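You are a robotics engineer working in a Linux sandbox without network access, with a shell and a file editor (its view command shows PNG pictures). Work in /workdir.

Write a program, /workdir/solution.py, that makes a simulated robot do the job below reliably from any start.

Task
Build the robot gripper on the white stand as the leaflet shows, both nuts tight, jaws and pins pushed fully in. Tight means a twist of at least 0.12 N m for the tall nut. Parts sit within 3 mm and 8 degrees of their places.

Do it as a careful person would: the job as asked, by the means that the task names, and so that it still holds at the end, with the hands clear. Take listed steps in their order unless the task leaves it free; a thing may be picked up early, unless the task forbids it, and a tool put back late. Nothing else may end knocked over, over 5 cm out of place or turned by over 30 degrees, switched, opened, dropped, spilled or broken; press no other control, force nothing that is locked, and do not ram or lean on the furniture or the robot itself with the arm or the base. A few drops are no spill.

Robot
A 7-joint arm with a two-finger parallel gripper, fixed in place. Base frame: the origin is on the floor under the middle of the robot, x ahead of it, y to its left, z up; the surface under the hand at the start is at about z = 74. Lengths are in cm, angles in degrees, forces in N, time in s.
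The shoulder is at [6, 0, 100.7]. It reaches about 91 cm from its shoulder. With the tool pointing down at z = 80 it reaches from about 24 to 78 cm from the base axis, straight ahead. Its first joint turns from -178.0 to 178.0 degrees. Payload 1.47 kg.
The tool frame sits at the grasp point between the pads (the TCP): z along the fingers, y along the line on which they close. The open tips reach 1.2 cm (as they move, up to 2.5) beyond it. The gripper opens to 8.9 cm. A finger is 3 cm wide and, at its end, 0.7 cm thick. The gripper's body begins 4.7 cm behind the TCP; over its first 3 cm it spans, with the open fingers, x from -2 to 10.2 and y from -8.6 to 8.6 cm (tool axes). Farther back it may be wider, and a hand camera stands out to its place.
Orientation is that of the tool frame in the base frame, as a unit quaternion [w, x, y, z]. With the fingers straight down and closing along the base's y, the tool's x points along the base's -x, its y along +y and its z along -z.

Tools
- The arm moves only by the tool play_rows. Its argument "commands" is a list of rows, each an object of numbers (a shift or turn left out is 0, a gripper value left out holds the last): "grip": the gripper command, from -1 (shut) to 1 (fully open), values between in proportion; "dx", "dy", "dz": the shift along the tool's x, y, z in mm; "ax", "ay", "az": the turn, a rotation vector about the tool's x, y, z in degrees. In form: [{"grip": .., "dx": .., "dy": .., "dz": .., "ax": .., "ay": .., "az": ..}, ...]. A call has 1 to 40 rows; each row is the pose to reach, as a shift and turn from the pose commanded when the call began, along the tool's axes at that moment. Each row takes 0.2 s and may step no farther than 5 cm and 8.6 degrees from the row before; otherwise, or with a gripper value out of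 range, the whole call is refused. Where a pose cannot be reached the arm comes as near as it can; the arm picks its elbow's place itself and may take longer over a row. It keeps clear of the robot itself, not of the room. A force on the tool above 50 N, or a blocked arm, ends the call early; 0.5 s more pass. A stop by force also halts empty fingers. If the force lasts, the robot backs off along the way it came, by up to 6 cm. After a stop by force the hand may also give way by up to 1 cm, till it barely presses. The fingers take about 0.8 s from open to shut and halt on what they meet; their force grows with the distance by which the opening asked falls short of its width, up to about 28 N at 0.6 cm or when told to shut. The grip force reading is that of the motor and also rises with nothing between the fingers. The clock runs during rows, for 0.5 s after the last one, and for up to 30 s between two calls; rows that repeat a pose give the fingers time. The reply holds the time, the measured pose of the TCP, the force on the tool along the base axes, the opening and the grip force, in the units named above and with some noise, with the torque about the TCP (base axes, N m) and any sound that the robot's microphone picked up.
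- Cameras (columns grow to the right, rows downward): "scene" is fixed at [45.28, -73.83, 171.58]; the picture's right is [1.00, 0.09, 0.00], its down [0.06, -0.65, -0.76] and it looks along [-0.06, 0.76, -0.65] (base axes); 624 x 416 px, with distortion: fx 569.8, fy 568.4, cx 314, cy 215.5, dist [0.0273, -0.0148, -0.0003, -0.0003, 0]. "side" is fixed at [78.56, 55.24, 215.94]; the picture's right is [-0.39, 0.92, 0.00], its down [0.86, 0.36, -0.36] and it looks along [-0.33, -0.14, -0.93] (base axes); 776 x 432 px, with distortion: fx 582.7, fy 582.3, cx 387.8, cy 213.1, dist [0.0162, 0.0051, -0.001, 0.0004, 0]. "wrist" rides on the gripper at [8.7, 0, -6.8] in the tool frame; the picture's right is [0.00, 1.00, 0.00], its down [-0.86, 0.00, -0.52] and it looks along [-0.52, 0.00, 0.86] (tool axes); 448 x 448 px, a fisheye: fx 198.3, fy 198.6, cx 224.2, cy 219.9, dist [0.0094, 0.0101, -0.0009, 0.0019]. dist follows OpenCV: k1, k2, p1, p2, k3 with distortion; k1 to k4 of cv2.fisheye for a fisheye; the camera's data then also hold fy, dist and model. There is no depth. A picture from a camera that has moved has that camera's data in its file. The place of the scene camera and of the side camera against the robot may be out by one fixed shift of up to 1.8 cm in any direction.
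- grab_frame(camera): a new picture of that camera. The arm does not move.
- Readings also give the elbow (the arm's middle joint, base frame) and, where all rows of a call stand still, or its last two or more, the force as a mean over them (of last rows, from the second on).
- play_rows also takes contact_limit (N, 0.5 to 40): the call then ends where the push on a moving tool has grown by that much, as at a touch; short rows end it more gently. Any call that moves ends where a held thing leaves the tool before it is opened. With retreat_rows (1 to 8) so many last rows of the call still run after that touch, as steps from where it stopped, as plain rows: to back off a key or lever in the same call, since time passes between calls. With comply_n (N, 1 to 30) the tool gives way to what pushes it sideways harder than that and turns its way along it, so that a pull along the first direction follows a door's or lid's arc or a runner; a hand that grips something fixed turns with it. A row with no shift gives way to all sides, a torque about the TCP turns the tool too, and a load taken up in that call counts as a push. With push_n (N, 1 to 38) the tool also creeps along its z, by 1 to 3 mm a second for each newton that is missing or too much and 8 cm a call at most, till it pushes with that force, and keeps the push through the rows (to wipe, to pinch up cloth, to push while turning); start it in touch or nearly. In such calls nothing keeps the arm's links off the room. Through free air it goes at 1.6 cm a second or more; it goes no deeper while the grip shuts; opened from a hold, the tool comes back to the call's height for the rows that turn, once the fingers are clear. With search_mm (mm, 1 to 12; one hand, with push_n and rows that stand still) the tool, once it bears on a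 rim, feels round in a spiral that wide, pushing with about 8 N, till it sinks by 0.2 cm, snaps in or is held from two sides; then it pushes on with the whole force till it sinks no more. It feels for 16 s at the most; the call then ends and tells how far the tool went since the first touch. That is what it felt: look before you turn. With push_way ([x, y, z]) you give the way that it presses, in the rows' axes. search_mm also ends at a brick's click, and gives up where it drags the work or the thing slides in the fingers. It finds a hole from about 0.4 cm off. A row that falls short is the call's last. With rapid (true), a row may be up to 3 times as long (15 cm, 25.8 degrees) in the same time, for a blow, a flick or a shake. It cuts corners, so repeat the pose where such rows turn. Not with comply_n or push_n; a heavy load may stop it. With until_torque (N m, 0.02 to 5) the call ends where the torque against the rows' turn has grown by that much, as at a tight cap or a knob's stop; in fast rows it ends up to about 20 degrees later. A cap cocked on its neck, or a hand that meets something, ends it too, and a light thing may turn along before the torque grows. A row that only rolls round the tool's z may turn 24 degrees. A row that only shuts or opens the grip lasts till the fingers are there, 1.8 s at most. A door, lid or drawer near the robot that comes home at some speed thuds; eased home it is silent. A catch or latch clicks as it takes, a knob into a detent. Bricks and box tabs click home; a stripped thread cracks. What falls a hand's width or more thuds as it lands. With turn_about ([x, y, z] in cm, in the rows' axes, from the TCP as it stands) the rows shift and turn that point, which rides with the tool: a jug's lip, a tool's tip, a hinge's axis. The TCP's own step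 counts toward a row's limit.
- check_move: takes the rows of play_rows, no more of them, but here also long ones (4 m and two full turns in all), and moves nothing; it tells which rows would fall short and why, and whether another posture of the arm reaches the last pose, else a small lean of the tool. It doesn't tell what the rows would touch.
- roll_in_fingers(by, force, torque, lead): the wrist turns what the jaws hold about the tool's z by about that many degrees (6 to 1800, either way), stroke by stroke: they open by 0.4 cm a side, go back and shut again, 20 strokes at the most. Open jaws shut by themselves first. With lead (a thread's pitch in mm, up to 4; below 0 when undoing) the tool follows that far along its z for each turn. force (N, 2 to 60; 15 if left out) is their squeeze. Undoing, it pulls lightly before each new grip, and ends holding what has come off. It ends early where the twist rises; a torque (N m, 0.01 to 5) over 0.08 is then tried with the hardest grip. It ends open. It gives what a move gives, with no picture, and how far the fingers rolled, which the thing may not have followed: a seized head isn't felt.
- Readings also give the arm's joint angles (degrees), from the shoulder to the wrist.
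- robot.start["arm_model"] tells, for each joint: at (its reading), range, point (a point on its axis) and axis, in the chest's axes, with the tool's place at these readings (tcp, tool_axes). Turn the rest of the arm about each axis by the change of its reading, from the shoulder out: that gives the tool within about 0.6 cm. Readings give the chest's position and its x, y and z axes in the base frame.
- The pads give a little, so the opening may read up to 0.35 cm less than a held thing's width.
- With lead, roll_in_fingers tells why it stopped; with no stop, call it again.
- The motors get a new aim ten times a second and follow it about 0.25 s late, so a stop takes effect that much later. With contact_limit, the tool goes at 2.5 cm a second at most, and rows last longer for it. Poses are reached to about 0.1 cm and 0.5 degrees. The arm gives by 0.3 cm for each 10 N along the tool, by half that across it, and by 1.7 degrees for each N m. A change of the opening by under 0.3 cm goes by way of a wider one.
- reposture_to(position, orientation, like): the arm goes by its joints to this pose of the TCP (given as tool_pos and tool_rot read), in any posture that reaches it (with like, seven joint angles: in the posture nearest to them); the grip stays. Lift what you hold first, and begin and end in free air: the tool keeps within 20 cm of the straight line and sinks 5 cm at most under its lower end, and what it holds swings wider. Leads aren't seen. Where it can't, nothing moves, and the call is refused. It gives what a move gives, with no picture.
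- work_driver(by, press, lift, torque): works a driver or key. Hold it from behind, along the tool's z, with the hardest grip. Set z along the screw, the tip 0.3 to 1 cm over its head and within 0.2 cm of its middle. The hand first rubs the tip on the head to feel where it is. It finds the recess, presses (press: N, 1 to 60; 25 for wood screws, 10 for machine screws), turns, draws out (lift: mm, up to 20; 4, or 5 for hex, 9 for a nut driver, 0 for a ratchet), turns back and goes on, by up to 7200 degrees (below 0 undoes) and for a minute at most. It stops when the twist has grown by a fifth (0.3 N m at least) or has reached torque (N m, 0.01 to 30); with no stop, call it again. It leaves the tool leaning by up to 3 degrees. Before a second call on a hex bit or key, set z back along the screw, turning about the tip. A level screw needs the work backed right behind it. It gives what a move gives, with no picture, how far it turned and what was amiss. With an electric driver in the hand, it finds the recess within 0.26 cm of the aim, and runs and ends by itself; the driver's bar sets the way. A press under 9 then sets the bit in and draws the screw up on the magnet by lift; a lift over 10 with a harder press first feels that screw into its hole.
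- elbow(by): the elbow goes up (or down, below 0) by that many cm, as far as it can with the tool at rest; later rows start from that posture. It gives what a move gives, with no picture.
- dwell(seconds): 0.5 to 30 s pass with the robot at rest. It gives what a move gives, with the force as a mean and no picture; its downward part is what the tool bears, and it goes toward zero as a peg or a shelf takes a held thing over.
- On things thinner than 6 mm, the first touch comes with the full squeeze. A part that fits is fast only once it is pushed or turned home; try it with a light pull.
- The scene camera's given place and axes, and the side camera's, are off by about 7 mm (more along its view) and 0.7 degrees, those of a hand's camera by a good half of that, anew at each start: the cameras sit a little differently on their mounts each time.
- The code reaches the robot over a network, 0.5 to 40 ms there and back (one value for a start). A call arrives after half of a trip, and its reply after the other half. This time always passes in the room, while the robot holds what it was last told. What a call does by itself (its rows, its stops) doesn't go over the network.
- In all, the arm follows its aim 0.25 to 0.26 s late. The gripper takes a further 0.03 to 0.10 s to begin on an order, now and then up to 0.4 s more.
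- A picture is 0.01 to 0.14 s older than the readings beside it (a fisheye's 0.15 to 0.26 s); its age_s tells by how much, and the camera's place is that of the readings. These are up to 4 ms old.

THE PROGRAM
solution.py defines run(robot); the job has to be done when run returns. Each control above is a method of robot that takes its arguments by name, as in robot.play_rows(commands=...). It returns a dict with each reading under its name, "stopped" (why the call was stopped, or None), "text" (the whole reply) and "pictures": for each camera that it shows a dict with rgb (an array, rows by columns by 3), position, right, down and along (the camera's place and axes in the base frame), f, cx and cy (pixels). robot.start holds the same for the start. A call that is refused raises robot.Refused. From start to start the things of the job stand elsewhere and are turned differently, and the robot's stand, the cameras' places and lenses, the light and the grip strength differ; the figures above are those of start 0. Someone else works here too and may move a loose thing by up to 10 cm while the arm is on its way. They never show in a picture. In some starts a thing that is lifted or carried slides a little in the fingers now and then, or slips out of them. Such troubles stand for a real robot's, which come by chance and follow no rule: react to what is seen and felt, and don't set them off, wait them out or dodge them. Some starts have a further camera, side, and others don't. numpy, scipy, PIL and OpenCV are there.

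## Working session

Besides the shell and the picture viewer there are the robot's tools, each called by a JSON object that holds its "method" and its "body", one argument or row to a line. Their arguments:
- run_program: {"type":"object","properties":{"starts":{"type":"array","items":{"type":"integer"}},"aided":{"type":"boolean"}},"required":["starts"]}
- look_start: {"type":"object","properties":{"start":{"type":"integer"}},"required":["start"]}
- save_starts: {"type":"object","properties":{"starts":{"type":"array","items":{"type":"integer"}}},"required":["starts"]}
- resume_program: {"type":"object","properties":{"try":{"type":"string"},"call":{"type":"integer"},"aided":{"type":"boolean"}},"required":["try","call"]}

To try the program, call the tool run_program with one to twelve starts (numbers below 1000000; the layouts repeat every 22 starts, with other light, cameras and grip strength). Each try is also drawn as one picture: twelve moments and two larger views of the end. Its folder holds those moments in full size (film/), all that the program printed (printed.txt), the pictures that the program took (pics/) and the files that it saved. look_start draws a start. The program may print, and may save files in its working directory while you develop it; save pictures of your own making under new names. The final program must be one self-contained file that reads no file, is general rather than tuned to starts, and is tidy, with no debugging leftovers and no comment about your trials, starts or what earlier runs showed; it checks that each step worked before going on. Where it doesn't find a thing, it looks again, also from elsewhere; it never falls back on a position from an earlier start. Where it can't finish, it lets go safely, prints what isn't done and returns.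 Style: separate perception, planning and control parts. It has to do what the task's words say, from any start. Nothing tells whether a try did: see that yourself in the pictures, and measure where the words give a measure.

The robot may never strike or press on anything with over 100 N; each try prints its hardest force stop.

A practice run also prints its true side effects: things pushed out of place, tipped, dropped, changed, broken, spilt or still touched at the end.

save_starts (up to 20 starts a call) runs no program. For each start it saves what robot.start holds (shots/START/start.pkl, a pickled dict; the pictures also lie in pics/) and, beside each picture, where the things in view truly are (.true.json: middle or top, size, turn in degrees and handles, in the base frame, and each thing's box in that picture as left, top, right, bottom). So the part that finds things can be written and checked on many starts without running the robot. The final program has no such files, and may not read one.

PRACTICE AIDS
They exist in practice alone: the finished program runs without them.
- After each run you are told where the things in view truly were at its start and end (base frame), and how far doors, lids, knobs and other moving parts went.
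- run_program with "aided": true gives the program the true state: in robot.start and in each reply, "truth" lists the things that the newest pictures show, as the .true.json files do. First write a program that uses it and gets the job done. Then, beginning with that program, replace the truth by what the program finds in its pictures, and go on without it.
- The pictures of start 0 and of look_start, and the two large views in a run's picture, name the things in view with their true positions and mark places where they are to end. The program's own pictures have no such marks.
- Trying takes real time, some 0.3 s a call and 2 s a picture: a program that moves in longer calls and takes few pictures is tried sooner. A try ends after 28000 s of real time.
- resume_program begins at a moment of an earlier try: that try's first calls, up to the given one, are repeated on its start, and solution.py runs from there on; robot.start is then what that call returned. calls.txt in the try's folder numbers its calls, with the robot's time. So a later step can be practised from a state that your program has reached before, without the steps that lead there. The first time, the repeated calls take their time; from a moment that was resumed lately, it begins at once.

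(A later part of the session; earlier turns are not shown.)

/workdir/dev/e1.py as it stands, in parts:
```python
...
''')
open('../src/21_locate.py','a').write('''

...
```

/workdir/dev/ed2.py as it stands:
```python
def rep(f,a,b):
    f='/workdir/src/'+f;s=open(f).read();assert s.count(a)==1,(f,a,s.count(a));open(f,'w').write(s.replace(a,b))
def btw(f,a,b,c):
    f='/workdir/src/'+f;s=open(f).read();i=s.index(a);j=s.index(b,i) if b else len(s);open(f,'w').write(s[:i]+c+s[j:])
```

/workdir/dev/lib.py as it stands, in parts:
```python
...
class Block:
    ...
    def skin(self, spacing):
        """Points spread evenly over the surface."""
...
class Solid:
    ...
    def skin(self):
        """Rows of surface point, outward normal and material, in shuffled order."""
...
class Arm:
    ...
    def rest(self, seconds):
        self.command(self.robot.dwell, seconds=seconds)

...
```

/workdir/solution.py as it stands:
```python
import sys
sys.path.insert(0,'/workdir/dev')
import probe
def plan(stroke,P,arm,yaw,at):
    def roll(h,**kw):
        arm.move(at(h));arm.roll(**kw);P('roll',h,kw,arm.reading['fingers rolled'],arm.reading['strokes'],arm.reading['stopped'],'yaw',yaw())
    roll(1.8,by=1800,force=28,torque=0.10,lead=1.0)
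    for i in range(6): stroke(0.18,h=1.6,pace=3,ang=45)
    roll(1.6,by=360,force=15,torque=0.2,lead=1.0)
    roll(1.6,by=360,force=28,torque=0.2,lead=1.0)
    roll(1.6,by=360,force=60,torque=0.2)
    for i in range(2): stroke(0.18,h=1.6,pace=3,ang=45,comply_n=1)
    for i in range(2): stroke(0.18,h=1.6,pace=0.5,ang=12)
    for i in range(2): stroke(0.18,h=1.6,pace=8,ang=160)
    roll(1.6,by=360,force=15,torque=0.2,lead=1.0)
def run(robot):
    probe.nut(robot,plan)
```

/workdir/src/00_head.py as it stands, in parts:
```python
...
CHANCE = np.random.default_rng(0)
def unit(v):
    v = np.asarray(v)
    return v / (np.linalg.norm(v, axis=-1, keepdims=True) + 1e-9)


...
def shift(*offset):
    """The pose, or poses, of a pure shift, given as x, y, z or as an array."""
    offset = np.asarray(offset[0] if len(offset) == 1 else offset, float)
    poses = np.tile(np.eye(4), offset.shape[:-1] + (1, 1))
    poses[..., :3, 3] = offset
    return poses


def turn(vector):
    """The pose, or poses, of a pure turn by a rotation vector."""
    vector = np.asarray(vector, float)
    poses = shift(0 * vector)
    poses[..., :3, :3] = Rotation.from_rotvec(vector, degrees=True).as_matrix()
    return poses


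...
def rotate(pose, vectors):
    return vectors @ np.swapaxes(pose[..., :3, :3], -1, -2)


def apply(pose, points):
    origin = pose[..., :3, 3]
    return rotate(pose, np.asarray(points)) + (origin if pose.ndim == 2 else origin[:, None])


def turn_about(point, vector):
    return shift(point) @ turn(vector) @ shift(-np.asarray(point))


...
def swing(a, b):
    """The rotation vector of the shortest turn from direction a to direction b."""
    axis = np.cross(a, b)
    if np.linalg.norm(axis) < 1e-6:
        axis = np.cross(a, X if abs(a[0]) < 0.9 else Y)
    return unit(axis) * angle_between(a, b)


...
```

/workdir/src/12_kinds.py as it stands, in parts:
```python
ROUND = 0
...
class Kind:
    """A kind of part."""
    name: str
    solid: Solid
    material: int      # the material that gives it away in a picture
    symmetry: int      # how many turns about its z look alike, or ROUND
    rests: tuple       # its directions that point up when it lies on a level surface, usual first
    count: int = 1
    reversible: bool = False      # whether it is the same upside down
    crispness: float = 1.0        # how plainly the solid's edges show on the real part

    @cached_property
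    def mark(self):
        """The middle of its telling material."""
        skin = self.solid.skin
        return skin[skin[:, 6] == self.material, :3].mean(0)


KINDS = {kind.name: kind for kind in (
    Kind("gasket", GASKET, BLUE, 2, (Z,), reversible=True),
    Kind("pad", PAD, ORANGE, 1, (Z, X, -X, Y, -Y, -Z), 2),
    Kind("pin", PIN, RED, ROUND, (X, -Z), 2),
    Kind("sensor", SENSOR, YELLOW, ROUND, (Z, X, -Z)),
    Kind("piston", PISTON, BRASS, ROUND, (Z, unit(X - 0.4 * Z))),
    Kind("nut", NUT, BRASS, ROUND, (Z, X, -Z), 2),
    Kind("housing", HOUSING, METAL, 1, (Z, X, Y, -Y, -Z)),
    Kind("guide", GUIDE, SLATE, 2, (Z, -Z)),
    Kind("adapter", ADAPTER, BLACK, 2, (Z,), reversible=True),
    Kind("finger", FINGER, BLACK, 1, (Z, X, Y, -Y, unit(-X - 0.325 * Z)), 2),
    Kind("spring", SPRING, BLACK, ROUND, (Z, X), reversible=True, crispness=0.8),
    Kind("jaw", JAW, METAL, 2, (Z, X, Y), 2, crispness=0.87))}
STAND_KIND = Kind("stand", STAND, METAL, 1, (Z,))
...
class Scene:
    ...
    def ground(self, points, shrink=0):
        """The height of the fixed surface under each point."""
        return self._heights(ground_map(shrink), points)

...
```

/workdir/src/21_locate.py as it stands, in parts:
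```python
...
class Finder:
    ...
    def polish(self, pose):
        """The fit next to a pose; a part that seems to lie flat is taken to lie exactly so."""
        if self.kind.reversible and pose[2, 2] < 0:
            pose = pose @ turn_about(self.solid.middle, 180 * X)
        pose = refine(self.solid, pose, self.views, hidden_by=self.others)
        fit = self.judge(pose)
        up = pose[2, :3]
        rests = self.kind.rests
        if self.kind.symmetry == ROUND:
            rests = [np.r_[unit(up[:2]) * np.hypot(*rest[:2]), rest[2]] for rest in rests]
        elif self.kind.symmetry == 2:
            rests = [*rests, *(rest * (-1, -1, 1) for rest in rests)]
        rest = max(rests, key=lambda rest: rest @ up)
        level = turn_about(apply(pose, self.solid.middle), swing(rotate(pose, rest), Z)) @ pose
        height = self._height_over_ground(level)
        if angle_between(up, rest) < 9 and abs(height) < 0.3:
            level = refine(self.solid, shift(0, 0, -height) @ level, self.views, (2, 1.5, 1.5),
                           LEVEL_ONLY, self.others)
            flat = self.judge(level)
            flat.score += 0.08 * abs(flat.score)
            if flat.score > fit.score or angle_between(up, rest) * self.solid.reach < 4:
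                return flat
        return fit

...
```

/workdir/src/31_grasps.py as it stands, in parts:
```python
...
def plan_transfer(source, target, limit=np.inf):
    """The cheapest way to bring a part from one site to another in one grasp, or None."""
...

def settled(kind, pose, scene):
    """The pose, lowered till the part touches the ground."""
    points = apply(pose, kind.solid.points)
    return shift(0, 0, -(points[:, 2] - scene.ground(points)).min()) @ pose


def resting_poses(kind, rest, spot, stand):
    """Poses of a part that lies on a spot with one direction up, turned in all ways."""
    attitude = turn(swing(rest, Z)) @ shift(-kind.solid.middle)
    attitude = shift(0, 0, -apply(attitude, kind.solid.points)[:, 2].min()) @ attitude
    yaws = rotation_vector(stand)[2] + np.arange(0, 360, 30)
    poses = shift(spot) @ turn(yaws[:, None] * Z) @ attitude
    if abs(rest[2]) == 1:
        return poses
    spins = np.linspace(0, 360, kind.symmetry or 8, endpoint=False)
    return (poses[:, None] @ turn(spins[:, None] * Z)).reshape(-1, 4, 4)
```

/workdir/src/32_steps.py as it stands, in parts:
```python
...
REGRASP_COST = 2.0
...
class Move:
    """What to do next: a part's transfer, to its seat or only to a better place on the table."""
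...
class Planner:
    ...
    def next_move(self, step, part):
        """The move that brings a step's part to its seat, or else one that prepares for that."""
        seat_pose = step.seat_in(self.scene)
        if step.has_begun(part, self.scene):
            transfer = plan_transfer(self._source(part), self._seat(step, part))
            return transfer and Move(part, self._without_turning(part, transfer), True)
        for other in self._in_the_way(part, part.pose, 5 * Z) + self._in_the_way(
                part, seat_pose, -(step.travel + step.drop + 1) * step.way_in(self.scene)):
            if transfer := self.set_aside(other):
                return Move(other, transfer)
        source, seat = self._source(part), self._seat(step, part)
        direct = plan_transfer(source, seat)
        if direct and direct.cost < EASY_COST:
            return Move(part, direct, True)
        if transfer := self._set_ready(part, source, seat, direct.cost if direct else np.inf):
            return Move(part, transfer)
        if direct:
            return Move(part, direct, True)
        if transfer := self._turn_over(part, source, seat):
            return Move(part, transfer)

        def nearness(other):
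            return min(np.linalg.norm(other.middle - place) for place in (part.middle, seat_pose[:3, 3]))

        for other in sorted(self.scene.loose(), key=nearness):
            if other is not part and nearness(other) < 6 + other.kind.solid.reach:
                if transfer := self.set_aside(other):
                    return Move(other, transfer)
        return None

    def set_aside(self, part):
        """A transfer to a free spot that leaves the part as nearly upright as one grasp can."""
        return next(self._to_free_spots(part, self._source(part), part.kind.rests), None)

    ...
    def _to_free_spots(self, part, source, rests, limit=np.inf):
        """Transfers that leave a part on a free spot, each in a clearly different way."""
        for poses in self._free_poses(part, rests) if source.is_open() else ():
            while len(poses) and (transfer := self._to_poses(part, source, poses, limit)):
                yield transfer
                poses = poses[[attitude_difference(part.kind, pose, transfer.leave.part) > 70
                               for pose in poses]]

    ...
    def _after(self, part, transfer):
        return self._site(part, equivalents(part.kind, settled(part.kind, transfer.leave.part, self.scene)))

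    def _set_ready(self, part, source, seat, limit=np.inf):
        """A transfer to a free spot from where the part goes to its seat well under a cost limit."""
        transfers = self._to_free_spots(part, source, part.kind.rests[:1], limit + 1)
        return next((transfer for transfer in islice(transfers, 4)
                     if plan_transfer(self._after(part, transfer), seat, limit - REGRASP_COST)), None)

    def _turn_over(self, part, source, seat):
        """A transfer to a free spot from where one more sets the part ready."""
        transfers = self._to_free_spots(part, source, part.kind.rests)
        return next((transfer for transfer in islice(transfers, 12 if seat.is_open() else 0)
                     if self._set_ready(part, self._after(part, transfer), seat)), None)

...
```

```bash
cd /workdir/dev; grep -n "def swing" -A8 ../src/00_head.py; cat > e_.py <<'E'
from ed2 import *
f='12_kinds.py'
rep(f,'''show on the real part
''','''show on the real part
    steadiness: float = 0.0       # from what lean it safely falls back on its foot
''')
rep(f,'''        return skin[skin[:, 6] == self.material, :3].mean(0)
''','''        return skin[skin[:, 6] == self.material, :3].mean(0)

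    def nearest_rest(self, up):
        """Of the directions that can point up, the nearest to a given one."""
        rests = self.rests
        if self.symmetry == ROUND:
            rests = [np.r_[unit(up[:2]) * np.hypot(*rest[:2]), rest[2]] for rest in rests]
        elif self.symmetry == 2:
            rests = [*rests, *(rest * (-1, -1, 1) for rest in rests)]
        return max(rests, key=lambda rest: rest @ up)
''')
rep(f,'unit(X - 0.4 * Z))),','unit(X - 0.4 * Z)), steadiness=37),')
rep(f,'0.325 * Z)), 2)','0.325 * Z)), 2, steadiness=11)')
rep(f,'crispness=0.87)','crispness=0.87, steadiness=15)')
rep(f,'crispness=0.8)','crispness=0.8, steadiness=30)')
rep(f,'(Z, X, Y, -Y, -Z))','(Z, X, Y, -Y, -Z), steadiness=15)')
f='21_locate.py'
btw(f,'        rests = self.kind.rests\n','        level = turn_about','        rest = self.kind.nearest_rest(up)\n')
f='31_grasps.py'
btw(f,'def settled','def resting_poses','''def settled(kind, pose, scene):
    """The pose in which a part comes to rest that is let go just over the ground."""
    points = apply(pose, kind.solid.points)
    righting = swing(rotate(pose, kind.nearest_rest(pose[2, :3])), Z)
    pose = turn_about(points[points[:, 2].argmin()], righting) @ pose
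    points = apply(pose, kind.solid.points)
    return shift(0, 0, -(points[:, 2] - scene.ground(points)).min()) @ pose


''')
f='32_steps.py'
btw(f,'    def _set_ready','    def _turn_over','''    def _set_ready(self, part, source, seat, limit=np.inf, up=Z):
        """A transfer to a free spot from where the part goes to its seat well under a cost limit."""
        transfers = self._to_free_spots(part, source, [up], limit + 1)
        return next((transfer for transfer in islice(transfers, 4)
                     if plan_transfer(self._after(part, transfer), seat, limit - REGRASP_COST)), None)

    def _tip_up(self, part, source, seat):
        """The same where the hand cannot turn the part all the way: it is left to fall on its foot."""
        lean = turn(part.kind.steadiness * unit(swing(Z, part.pose[2, :3])))
        return self._set_ready(part, source, seat, up=rotate(lean, Z))

''')
rep(f,'if transfer := self._turn_over(part, source, seat):','if transfer := self._tip_up(part, source, seat) or self._turn_over(part, source, seat):')
rep(f,'''            if other is not part and nearness(other) < 6 + other.kind.solid.reach:
                if transfer := self.set_aside(other):
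                    return Move(other, transfer)
        return None
''','''            if other is not part and nearness(other) < 6 + other.kind.solid.reach:
                if transfer := self.set_aside(other):
                    return Move(other, transfer)
        transfers = list(islice(self._to_free_spots(part, source, part.kind.rests), 6))
        return Move(part, transfers[CHANCE.integers(len(transfers))]) if transfers else None
''')
E
python3 e_.py; cd ..; ./build.sh; cd dev;  (python3 t7.py 3 330 5 > /tmp/b1 2>&1 & python3 t7.py 4 330 11,12 > /tmp/b2 2>&1; wait); cat /tmp/b1 /tmp/b2 | awk '{print $1,$3}' | sort | uniq -c; head -12 /tmp/b1 | cut -c1-200;  grep -v "^ok" /tmp/b1 | cut -c1-200 | head; head -45 /tmp/b2 | cut -c1-180
```

```text
82:def swing(a, b):
83-    """The rotation vector of the shortest turn from direction a to direction b."""
84-    axis = np.cross(a, b)
85-    if np.linalg.norm(axis) < 1e-6:
86-        axis = np.cross(a, X if abs(a[0]) < 0.9 else Y)
87-    return unit(axis) * angle_between(a, b)
88-
89-
90-def separation(a, b):
     37 ok finger
    138 ok piston
ok  40 piston [ 0.9  0.  -0.4] [13. -6.] 43 *pis c9.5 w3.4 l26/53 | pis c0.1 w1.2 l0/0 3s
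ok  40 piston [ 0.9  0.  -0.4] [-45.  13.] 63 *pis c7.2 w3.2 l22/53 | pis c0.1 w1.2 l0/0 2s
ok  31 piston [ 0.9  0.  -0.4] [-1.  8.] 62 *pis c10.8 w3.2 l36/53 | pis c0.1 w1.2 l0/0 2s
ok  33 piston [ 0.9  0.  -0.4] [-37.   3.] 51 *pis c7.1 w3.2 l22/53 | pis c0.1 w1.2 l0/0 2s
ok  36 piston [ 0.9  0.  -0.4] [5. 9.] 57 *pis c7.2 w3.2 l37/38 | pis c0.1 w1.2 l0/0 2s
ok  33 piston [ 0.9  0.  -0.4] [33. -8.] 56 *pis c7.0 w3.2 l37/38 | pis c0.1 w1.2 l0/0 2s
ok  32 piston [ 0.9  0.  -0.4] [-29.   6.] 54 *pis c7.0 w3.2 l22/53 | pis c0.1 w1.2 l0/0 2s
ok  34 piston [ 0.9  0.  -0.4] [-8. 10.] 63 *pis c10.0 w3.4 l22/53 | pis c0.1 w1.2 l0/0 2s
ok  42 piston [ 0.9  0.  -0.4] [ 3. 13.] 55 *pis c8.9 w3.4 l22/53 | pis c0.1 w1.2 l0/0 2s
ok  39 piston [ 0.9  0.  -0.4] [-18.  -2.] 46 *pis c7.0 w3.2 l22/53 | pis c0.1 w1.2 l0/0 2s
ok  34 piston [ 0.9  0.  -0.4] [8. 4.] 58 *pis c9.5 w3.4 l22/53 | pis c0.1 w1.2 l0/0 2s
ok  31 piston [ 0.9  0.  -0.4] [-8. -0.] 53 *pis c11.3 w3.4 l36/53 | pis c0.1 w1.2 l0/0 2s
ok  38 finger [1. 0. 0.] [  5. -10.] 41 *fin c4.5 w2.1 l30/30 | *fin c5.3 w2.1 l45/45 | fin c0.1 w2.1 l0/0 6s
ok  40 finger [0. 1. 0.] [13. -4.] 44 *fin c5.4 w2.2 l30/60 | fin c0.2 w2.1 l0/0 1s
ok  38 finger [-1.  -0.  -0.3] [-0. 13.] 64 *fin c0.2 w2.1 l3/3 | fin c6.3 w2.1 l48/60 29s
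ok  31 finger [-0. -1. -0.] [-15.   3.] 55 *fin c10.2 w6.3 l60/30 | *fin c7.5 w2.1 l60/30 | fin c0.1 w2.1 l0/0 8s
ok  34 finger [-1.  -0.  -0.3] [ -2. -14.] 39 fin c7.5 w2.1 l48/60 1s
ok  31 finger [0. 1. 0.] [ 3. 12.] 67 *fin c0.6 w2.2 l0/0 | *fin c7.2 w2.2 l60/30 | fin c0.1 w2.1 l0/0 6s
ok  41 finger [-0. -1. -0.] [-5.  7.] 49 *fin c1.5 w2.2 l15/15 | *fin c9.8 w2.2 l45/45 | fin c0.2 w2.1 l0/0 7s
ok  43 finger [-1.  -0.  -0.3] [3. 9.] 58 *fin c1.4 w2.1 l18/18 | *fin c0.5 w2.1 l3/3 | *fin c0.2 w2.1 l3/3 | fin c6.6 w2.1 l48/60 83s
ok  31 finger [0. 1. 0.] [-13.  13.] 66 *fin c1.7 w2.2 l0/0 | *fin c5.6 w2.2 l30/60 | fin c0.1 w2.1 l0/0 6s
ok  34 finger [0. 1. 0.] [-33. -16.] 48 *fin c5.5 w2.2 l30/60 | fin c0.1 w2.1 l0/0 1s
ok  39 finger [-1.  -0.  -0.3] [5. 9.] 59 *fin c0.7 w2.1 l3/3 | fin c6.4 w2.1 l48/60 28s
ok  41 finger [1. 0. 0.] [ 0. 12.] 54 *fin c6.1 w2.1 l30/60 | fin c0.1 w2.1 l0/0 1s
ok  33 finger [0. 1. 0.] [27. -8.] 52 *fin c5.8 w2.2 l30/60 | fin c0.2 w2.1 l0/0 1s
ok  34 finger [-0. -1. -0.] [ 0. 12.] 65 *fin c0.8 w2.2 l0/0 | *fin c6.6 w2.2 l60/30 | fin c0.1 w2.1 l0/0 6s
ok  43 finger [-0. -1. -0.] [ 3. 12.] 61 *fin c1.9 w2.2 l15/15 | *fin c6.6 w2.2 l30/60 | fin c0.1 w2.1 l0/0 7s
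ok  34 finger [0. 1. 0.] [ -5. -13.] 40 *fin c5.5 w2.2 l30/60 | fin c0.1 w2.1 l0/0 1s
ok  33 finger [-1.  -0.  -0.3] [-22.  14.] 56 *fin c0.2 w2.1 l3/3 | fin c7.6 w2.1 l48/60 22s
ok  31 finger [1. 0. 0.] [ 36. -16.] 61 *fin c1.8 w2.1 l0/0 | *fin c5.4 w2.1 l45/45 | fin c0.1 w2.1 l0/0 5s
ok  38 finger [0. 1. 0.] [  6. -14.] 37 *fin c5.4 w2.2 l30/60 | fin c0.1 w2.1 l0/0 1s
ok  38 finger [1. 0. 0.] [ 7. 12.] 63 *fin c0.1 w2.1 l0/0 | *fin c5.3 w2.1 l30/60 | fin c0.1 w2.1 l0/0 4s
ok  33 finger [0. 1. 0.] [36. -0.] 63 *fin c5.6 w2.2 l30/60 | fin c0.2 w2.1 l0/0 1s
ok  43 finger [-1.  -0.  -0.3] [ -7. -12.] 36 fin c8.5 w2.1 l48/60 1s
ok  40 finger [-1.  -0.  -0.3] [-8. 14.] 55 *fin c0.2 w2.1 l3/3 | *fin c7.2 w2.1 l48/49 | fin c0.1 w2.1 l0/0 24s
ok  33 finger [1. 0. 0.] [43. -4.] 67 *fin c7.1 w2.1 l30/60 | fin c0.1 w2.1 l0/0 1s
ok  31 finger [-0. -1. -0.] [ 5. 11.] 66 *fin c0.6 w2.2 l0/0 | *fin c5.6 w2.2 l30/60 | fin c0.1 w2.1 l0/0 7s
ok  39 finger [-0. -1. -0.] [-5. -7.] 41 *fin c10.4 w6.3 l60/30 | *fin c6.7 w2.1 l60/30 | fin c0.2 w2.1 l0/0 6s
ok  43 finger [0. 1. 0.] [-44.  10.] 68 *fin c5.7 w2.2 l30/60 | fin c0.1 w2.1 l0/0 1s
ok  36 finger [1. 0. 0.] [ -1. -13.] 35 *fin c6.9 w2.1 l45/45 | fin c0.1 w2.1 l0/0 1s
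ok  33 finger [0. 1. 0.] [ 0. 10.] 53 *fin c5.5 w2.2 l30/60 | fin c0.2 w2.1 l0/0 1s
ok  31 finger [1. 0. 0.] [-45.  -3.] 59 *fin c0.2 w2.1 l0/0 | *fin c5.4 w2.1 l45/45 | fin c0.1 w2.1 l0/0 5s
ok  39 finger [-1.  -0.  -0.3] [29.  3.] 65 *fin c6.1 w2.1 l48/49 | fin c0.1 w2.1 l0/0 4s
ok  38 finger [0. 1. 0.] [28.  1.] 56 *fin c6.4 w2.2 l30/60 | fin c0.1 w2.1 l0/0 1s
ok  39 finger [1. 0. 0.] [-35. -13.] 41 *fin c5.5 w2.1 l45/45 | fin c0.2 w2.1 l0/0 1s
ok  31 finger [1. 0. 0.] [ -1. -15.] 39 *fin c6.7 w2.1 l45/45 | fin c0.1 w2.1 l0/0 1s
ok  31 finger [-0. -1. -0.] [-8. 12.] 65 *fin c1.5 w2.2 l0/0 | *fin c7.2 w2.2 l60/30 | fin c0.1 w2.1 l0/0 7s
ok  33 finger [-1.  -0.  -0.3] [-8. 14.] 55 *pin c2.1 w1.4 l0/0 | *fin c0.2 w2.1 l3/3 | fin c7.6 w2.1 l48/60 41s
ok  31 finger [-0. -1. -0.] [-1.  9.] 63 *fin c2.5 w2.2 l0/0 | *fin c5.6 w2.2 l30/60 | fin c0.1 w2.1 l0/0 7s
```

```bash
cd /workdir && cat build.sh && wc -l src/* && ls
```

```text
#!/bin/bash
# concatenates src/*.py into dev/lib.py; "final" writes solution.py without note(...) lines; "dev [args]" writes the logging stub
cd /workdir; python3 - "$1" "$2" <<'P'
import glob,sys,re
s='\n\n\n'.join(open(f).read().strip('\n') for f in sorted(glob.glob('src/*.py')))+'\n'
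open('dev/lib.py','w').write(s)
f=''.join(l for l in s.splitlines(True) if not re.search(r'\bnote\(',l))
open('dev/final.py','w').write(f)
if sys.argv[1]=='final': open('solution.py','w').write(f)
if sys.argv[1]=='dev': open('solution.py','w').write(f"import sys\nsys.path.insert(0,'/workdir/dev')\nimport rec\ndef run(robot):\n    rec.main(robot,{sys.argv[2]})\n")
P
   113 src/00_head.py
   194 src/10_solids.py
   110 src/11_shapes.py
   138 src/12_kinds.py
   291 src/20_views.py
   318 src/21_locate.py
    64 src/22_bench.py
   241 src/30_kinematics.py
   237 src/31_grasps.py
   265 src/32_steps.py
   120 src/40_arm.py
   129 src/41_hand.py
   190 src/42_eyes.py
   241 src/43_builder.py
  2651 total
build.sh
data
dev
pics
runs
shots
solution.py
src
start0
```

```bash
cd /workdir && cat src/43_builder.py
```

```text
ATTEMPTS = 14
FULLY_IN = 0.25
SNUG_TWIST, TIGHT_TWIST, MOST_TWIST = 0.10, 0.125, 0.18


class Builder:
    """Carries out the leaflet's steps, and checks each one by touch and by sight."""

    def __init__(self, arm, kinematics, scene):
        self.arm, self.kinematics, self.scene = arm, kinematics, scene
        self.planner = Planner(kinematics, scene)
        self.hand = Hand(arm, kinematics, scene)
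        self.eyes = Eyes(self.hand)
        self.tight = {}           # for each fitted nut, whether it has stood the twist

    def attempt(self, title, action, *arguments):
        """Repeats an action till it reports success, and tidies up after each mishap."""
        for _ in range(ATTEMPTS):
            try:
                self.free_hand()
                if action(*arguments):
                    return True
            except (Mishap, ValueError, self.arm.robot.Refused) as mishap:
                print(f"{title}: {mishap}")
                note("MISHAP", str(mishap))
        return False

    def free_hand(self):
        """Puts down whatever is still in the hand."""
        hand = self.hand
        if hand.held:
            hand.check_hold()
        if hand.held:
            hand.set_down(self.planner.put_back(hand.held, hand.in_hand, hand.width) or hand.origin)

    def take(self, part, hold):
        self.hand.hover(hold)
        self.eyes.confirm(part)
        self.hand.grasp(part, hold)

    def shift_aside(self, part, transfer):
        """Brings a part to a spot on the table, if that is still free."""
        spot = apply(transfer.leave.part, part.kind.solid.middle)
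        if self.eyes.review(self.eyes.look_at(spot, count=2, distance=22), spot):
            raise Mishap("something on the table has been moved")
        self.take(part, transfer.take)
        self.hand.set_down(transfer.leave)

    def clear_stand(self, part):
        """Takes a part away from the stand's side while that is still easy."""
        if part.pose is not None and self.planner.will_be_walled_in(part):
            self.eyes.locate(part)
            if transfer := self.planner.set_aside(part):
                note("plan", part.kind.name, "walled", transfer.cost, transfer.take.width)
                self.shift_aside(part, transfer)
        return True

    def work_on(self, step):
        """Makes one move toward a step. Returns whether the step is done."""
        scene, part = self.scene, self.planner.part_for(step)
        if step.is_near(part, scene):
            self.eyes.inspect(step, part)
            if not step.screwed and self.accept(step, part):
                return True
        if part.pose is None or not step.has_begun(part, scene):
            self.eyes.locate(part)
        move = self.planner.next_move(step, part)
        if move and move.part is not part:
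            self.eyes.locate(move.part)
            move = self.planner.next_move(step, part)
        if not move:
            raise Mishap(f"the hand has no room at the {part.kind.name}")
        note("plan", move.part.kind.name, move.final, move.transfer.cost, move.transfer.take.width, angle_between(move.transfer.take.tool[:3, 2], -Z), angle_between(move.transfer.leave.tool[:3, 2], -Z))
        if not move.final:
            self.shift_aside(move.part, move.transfer)
            return False
        self.fit(step, part, move.transfer)
        self.eyes.inspect(step, part)
        if not self.accept(step, part):
            raise Mishap("the part does not sit in its place")
        return True

    def fit(self, step, part, transfer):
        """Takes a part, puts it in its place and lets go."""
        hand, hold = self.hand, transfer.leave
        begun = step.has_begun(part, self.scene)
        self.take(part, transfer.take)
        if not begun:
            hand.carry_to(shift(step.stand_off(self.scene)) @ hand.aim(hold))
            self.eyes.follow_held()
        self.scene.reserved[step.title] = part.kind.solid, step.seat_in(self.scene)
        for spiral in (3, 5):
            if self.insert(step, hand.aim(hold), spiral, 0.15 if begun else 0.35):
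                break
            self.eyes.follow_held()
        else:
            raise Mishap("the part does not go in")
        if step.screwed:
            self.screw_down(step, hold)
        hand.release(hold.opening)

    def insert(self, step, goal, spiral, tolerance):
        """Guides the held part in, feeling for the way in a spiral where it catches, and pushes it
        home. If that fails, draws it back and returns False."""
        arm, way = self.arm, step.way_in(self.scene)

        def remaining():
            return (goal - arm.measured)[:3, 3] @ way

        def on_track():
            beside = np.linalg.norm(np.cross((goal - arm.measured)[:3, 3], way))
            return beside < 0.9 and remaining() > -0.7 - step.drop

        stages = (step.travel + 0.6, 0.5), (step.travel - 0.4, 0.15), (-0.2 if step.push else 0, 0.4)
        for short, pace in stages:
            if short < remaining() and arm.move(shift(-short * way) @ goal, step=pace, contact_limit=5):
                break
        note("in", arm.reading["stopped"] is not None, remaining(), arm.reading["ft_force"])
        before = np.inf
        while tolerance < remaining() < before - 0.25 and on_track():
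            before = remaining()
            arm.press(way, 8 if before > 0.6 else max(step.push, 8))
            note("press", remaining(), arm.reading["ft_force"], arm.reading.get("heard"))
            if remaining() > max(tolerance, before - 0.3):
                arm.press(way, max(step.push, 8), search_mm=spiral)
                note("search", remaining(), arm.reading["ft_force"], arm.reading.get("heard"), (arm.reading["stopped"] or "")[17:50])
        if not on_track() or remaining() > min(0.65 * step.travel, 1.0):
            self.hand.go(shift((remaining() - step.travel - 0.6) * way) @ arm.pose, step=0.5)
            self.hand.go(shift((step.travel + 0.6) * way + step.stand_off(self.scene)) @ arm.pose, step=0.5)
            return False
        if step.push:
            arm.press(way, step.push)
            note("push", remaining(), arm.reading["ft_force"], arm.reading.get("heard"))
        return True

    def screw_down(self, step, hold):
        """Turns the nut down by its head, with the fingertips clear of the guide, tightens it and
        tests whether it stands the twist that is asked for."""
        arm, hand = self.arm, self.hand
        nut, seat = hand.held, step.seat_in(self.scene)
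        height = np.clip((arm.measured @ hand.in_hand - seat)[2, 3], 0, step.drop)
        nut.pose, hand.held = shift(height * Z) @ seat, None
        arm.set_gap(hold.opening)
        head = seat[:3, 3] + (1.8 + tip_reach(hold.width)) * Z
        hand.go(shift(head + height * Z - arm.pose[:3, 3]) @ arm.pose)
        for _ in range(5):
            resists = arm.roll(by=1800, force=28, torque=SNUG_TWIST, lead=1.0)
            note("roll", arm.reading["fingers rolled"], arm.reading["stopped"], arm.measured[:3, 3] - head)
            hand.go(raised(arm.pose, head[2]))
            if resists:
                break
        else:
            hand.release(hold.opening)
            raise Mishap("the nut does not come down")
        for _ in range(6):
            self.stroke(head, hold.opening, MOST_TWIST)
        self.tight[step.title] = any(self.stroke(head, hold.opening, TIGHT_TWIST) for _ in range(12))

    def stroke(self, head, opening, twist):
        """Turns a nut on slowly with the hardest grip. Returns whether a twist was reached."""
        arm = self.arm
        stroke = turn(45 * Z)
        begin = shift(head - 0.2 * Z - arm.pose[:3, 3]) @ arm.pose
        self.hand.go(begin @ inverse(stroke) if arm.joints[6] > 0 else begin)
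        arm.set_gap(0)
        reached = arm.follow(line(arm.pose, arm.pose @ stroke, 1.0, 3.0), until_torque=twist)
        note("stroke", twist, reached, (arm.reading["stopped"] or "")[:18], np.array(arm.reading["torque"]) @ arm.pose[:3, 2], arm.reading["ft_force"], arm.reading["grip_force"], arm.gap)
        arm.set_gap(opening)
        return reached

    def accept(self, step, part):
        """Counts a step as done if its part has been seen in its place."""
        if part.pose is None or not step.is_seated(part, self.scene):
            return False
        part.pose = step.squared(part.pose, self.scene)
        self.scene.fitted[step.title] = part
        return True

    def stands_out(self, step):
        """Whether a fitted jaw or pin is not fully in."""
        part = self.scene.fitted.get(step.title)
        return bool(step.tail and part and step.misfit(part, self.scene)[0] > FULLY_IN)

    def push_home(self, step):
        """Pushes a fitted jaw or pin with the shut fingers. Returns whether it is felt, or else
        seen, to be at its stop."""
        arm, scene, part = self.arm, self.scene, self.scene.fitted[step.title]
        touch, way = step.pushing_pose(self.kinematics, scene), step.way_in(scene)
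        short = step.misfit(part, scene)[0]
        self.hand.fly_to(shift(-(max(short, 0) + 1.0) * way) @ touch, gap=0)
        arm.move(shift(0.5 * way) @ touch, step=0.15, contact_limit=4)
        arm.press(way, 12)
        depth = (arm.measured - touch)[:3, 3] @ way
        note("home", step.title, depth, arm.reading["ft_force"])
        self.hand.go(shift(-1.0 * way) @ arm.pose, step=0.5)
        if -0.1 < depth < 0.5:
            step.slide(scene, short)
        else:
            self.eyes.follow_fitted(self.eyes.look_at(part.middle, slant=step.slant))
        return not self.stands_out(step)

    def undone(self):
        return [step for step in STEPS if step.title not in self.scene.fitted or self.stands_out(step)]

    def build(self):
        """Goes through the steps in their order, and stops at one that cannot be done."""
        note("STEP", -1, "surveyed")
        for part in self.scene.loose():
            self.attempt("clearing the stand", self.clear_stand, part)
        for _ in range(2 * len(STEPS)):
            step = self.undone()[0]
            note("STEP", STEPS.index(step), step.title)
            if not self.attempt(step.title, self.push_home if self.stands_out(step) else self.work_on, step):
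                return
            if not self.undone():
                note("STEP", 17, "home")
                for step in reversed(STEPS):
                    if step.tail:
                        self.attempt(step.title, self.push_home, step)
                self.attempt("last look", self.eyes.audit)
            if not self.undone():
                return

    def stand_clear(self):
        self.hand.fly_to(waiting_pose(self.scene.stand), OPEN_GAP)
        return True


def run(robot):
    stand, _ = find_stand_roughly([View(picture) for picture in robot.start["pictures"].values()])
    scene = Scene(stand, stand @ shift(0, 18, TABLE_IN_STAND))
    builder = Builder(Arm(robot), Kinematics(robot.start), scene)
    note("BUILDER", builder=builder)
    try:
        if builder.attempt("survey", builder.eyes.survey):
            builder.build()
    finally:
        builder.attempt("standing clear", builder.stand_clear)
        undone = [step.title for step in builder.undone()]
        undone += [f"tightening the {title}" for title, tight in builder.tight.items() if not tight]
        print("Not done: " + ", ".join(undone) if undone else "The gripper is built.")
```

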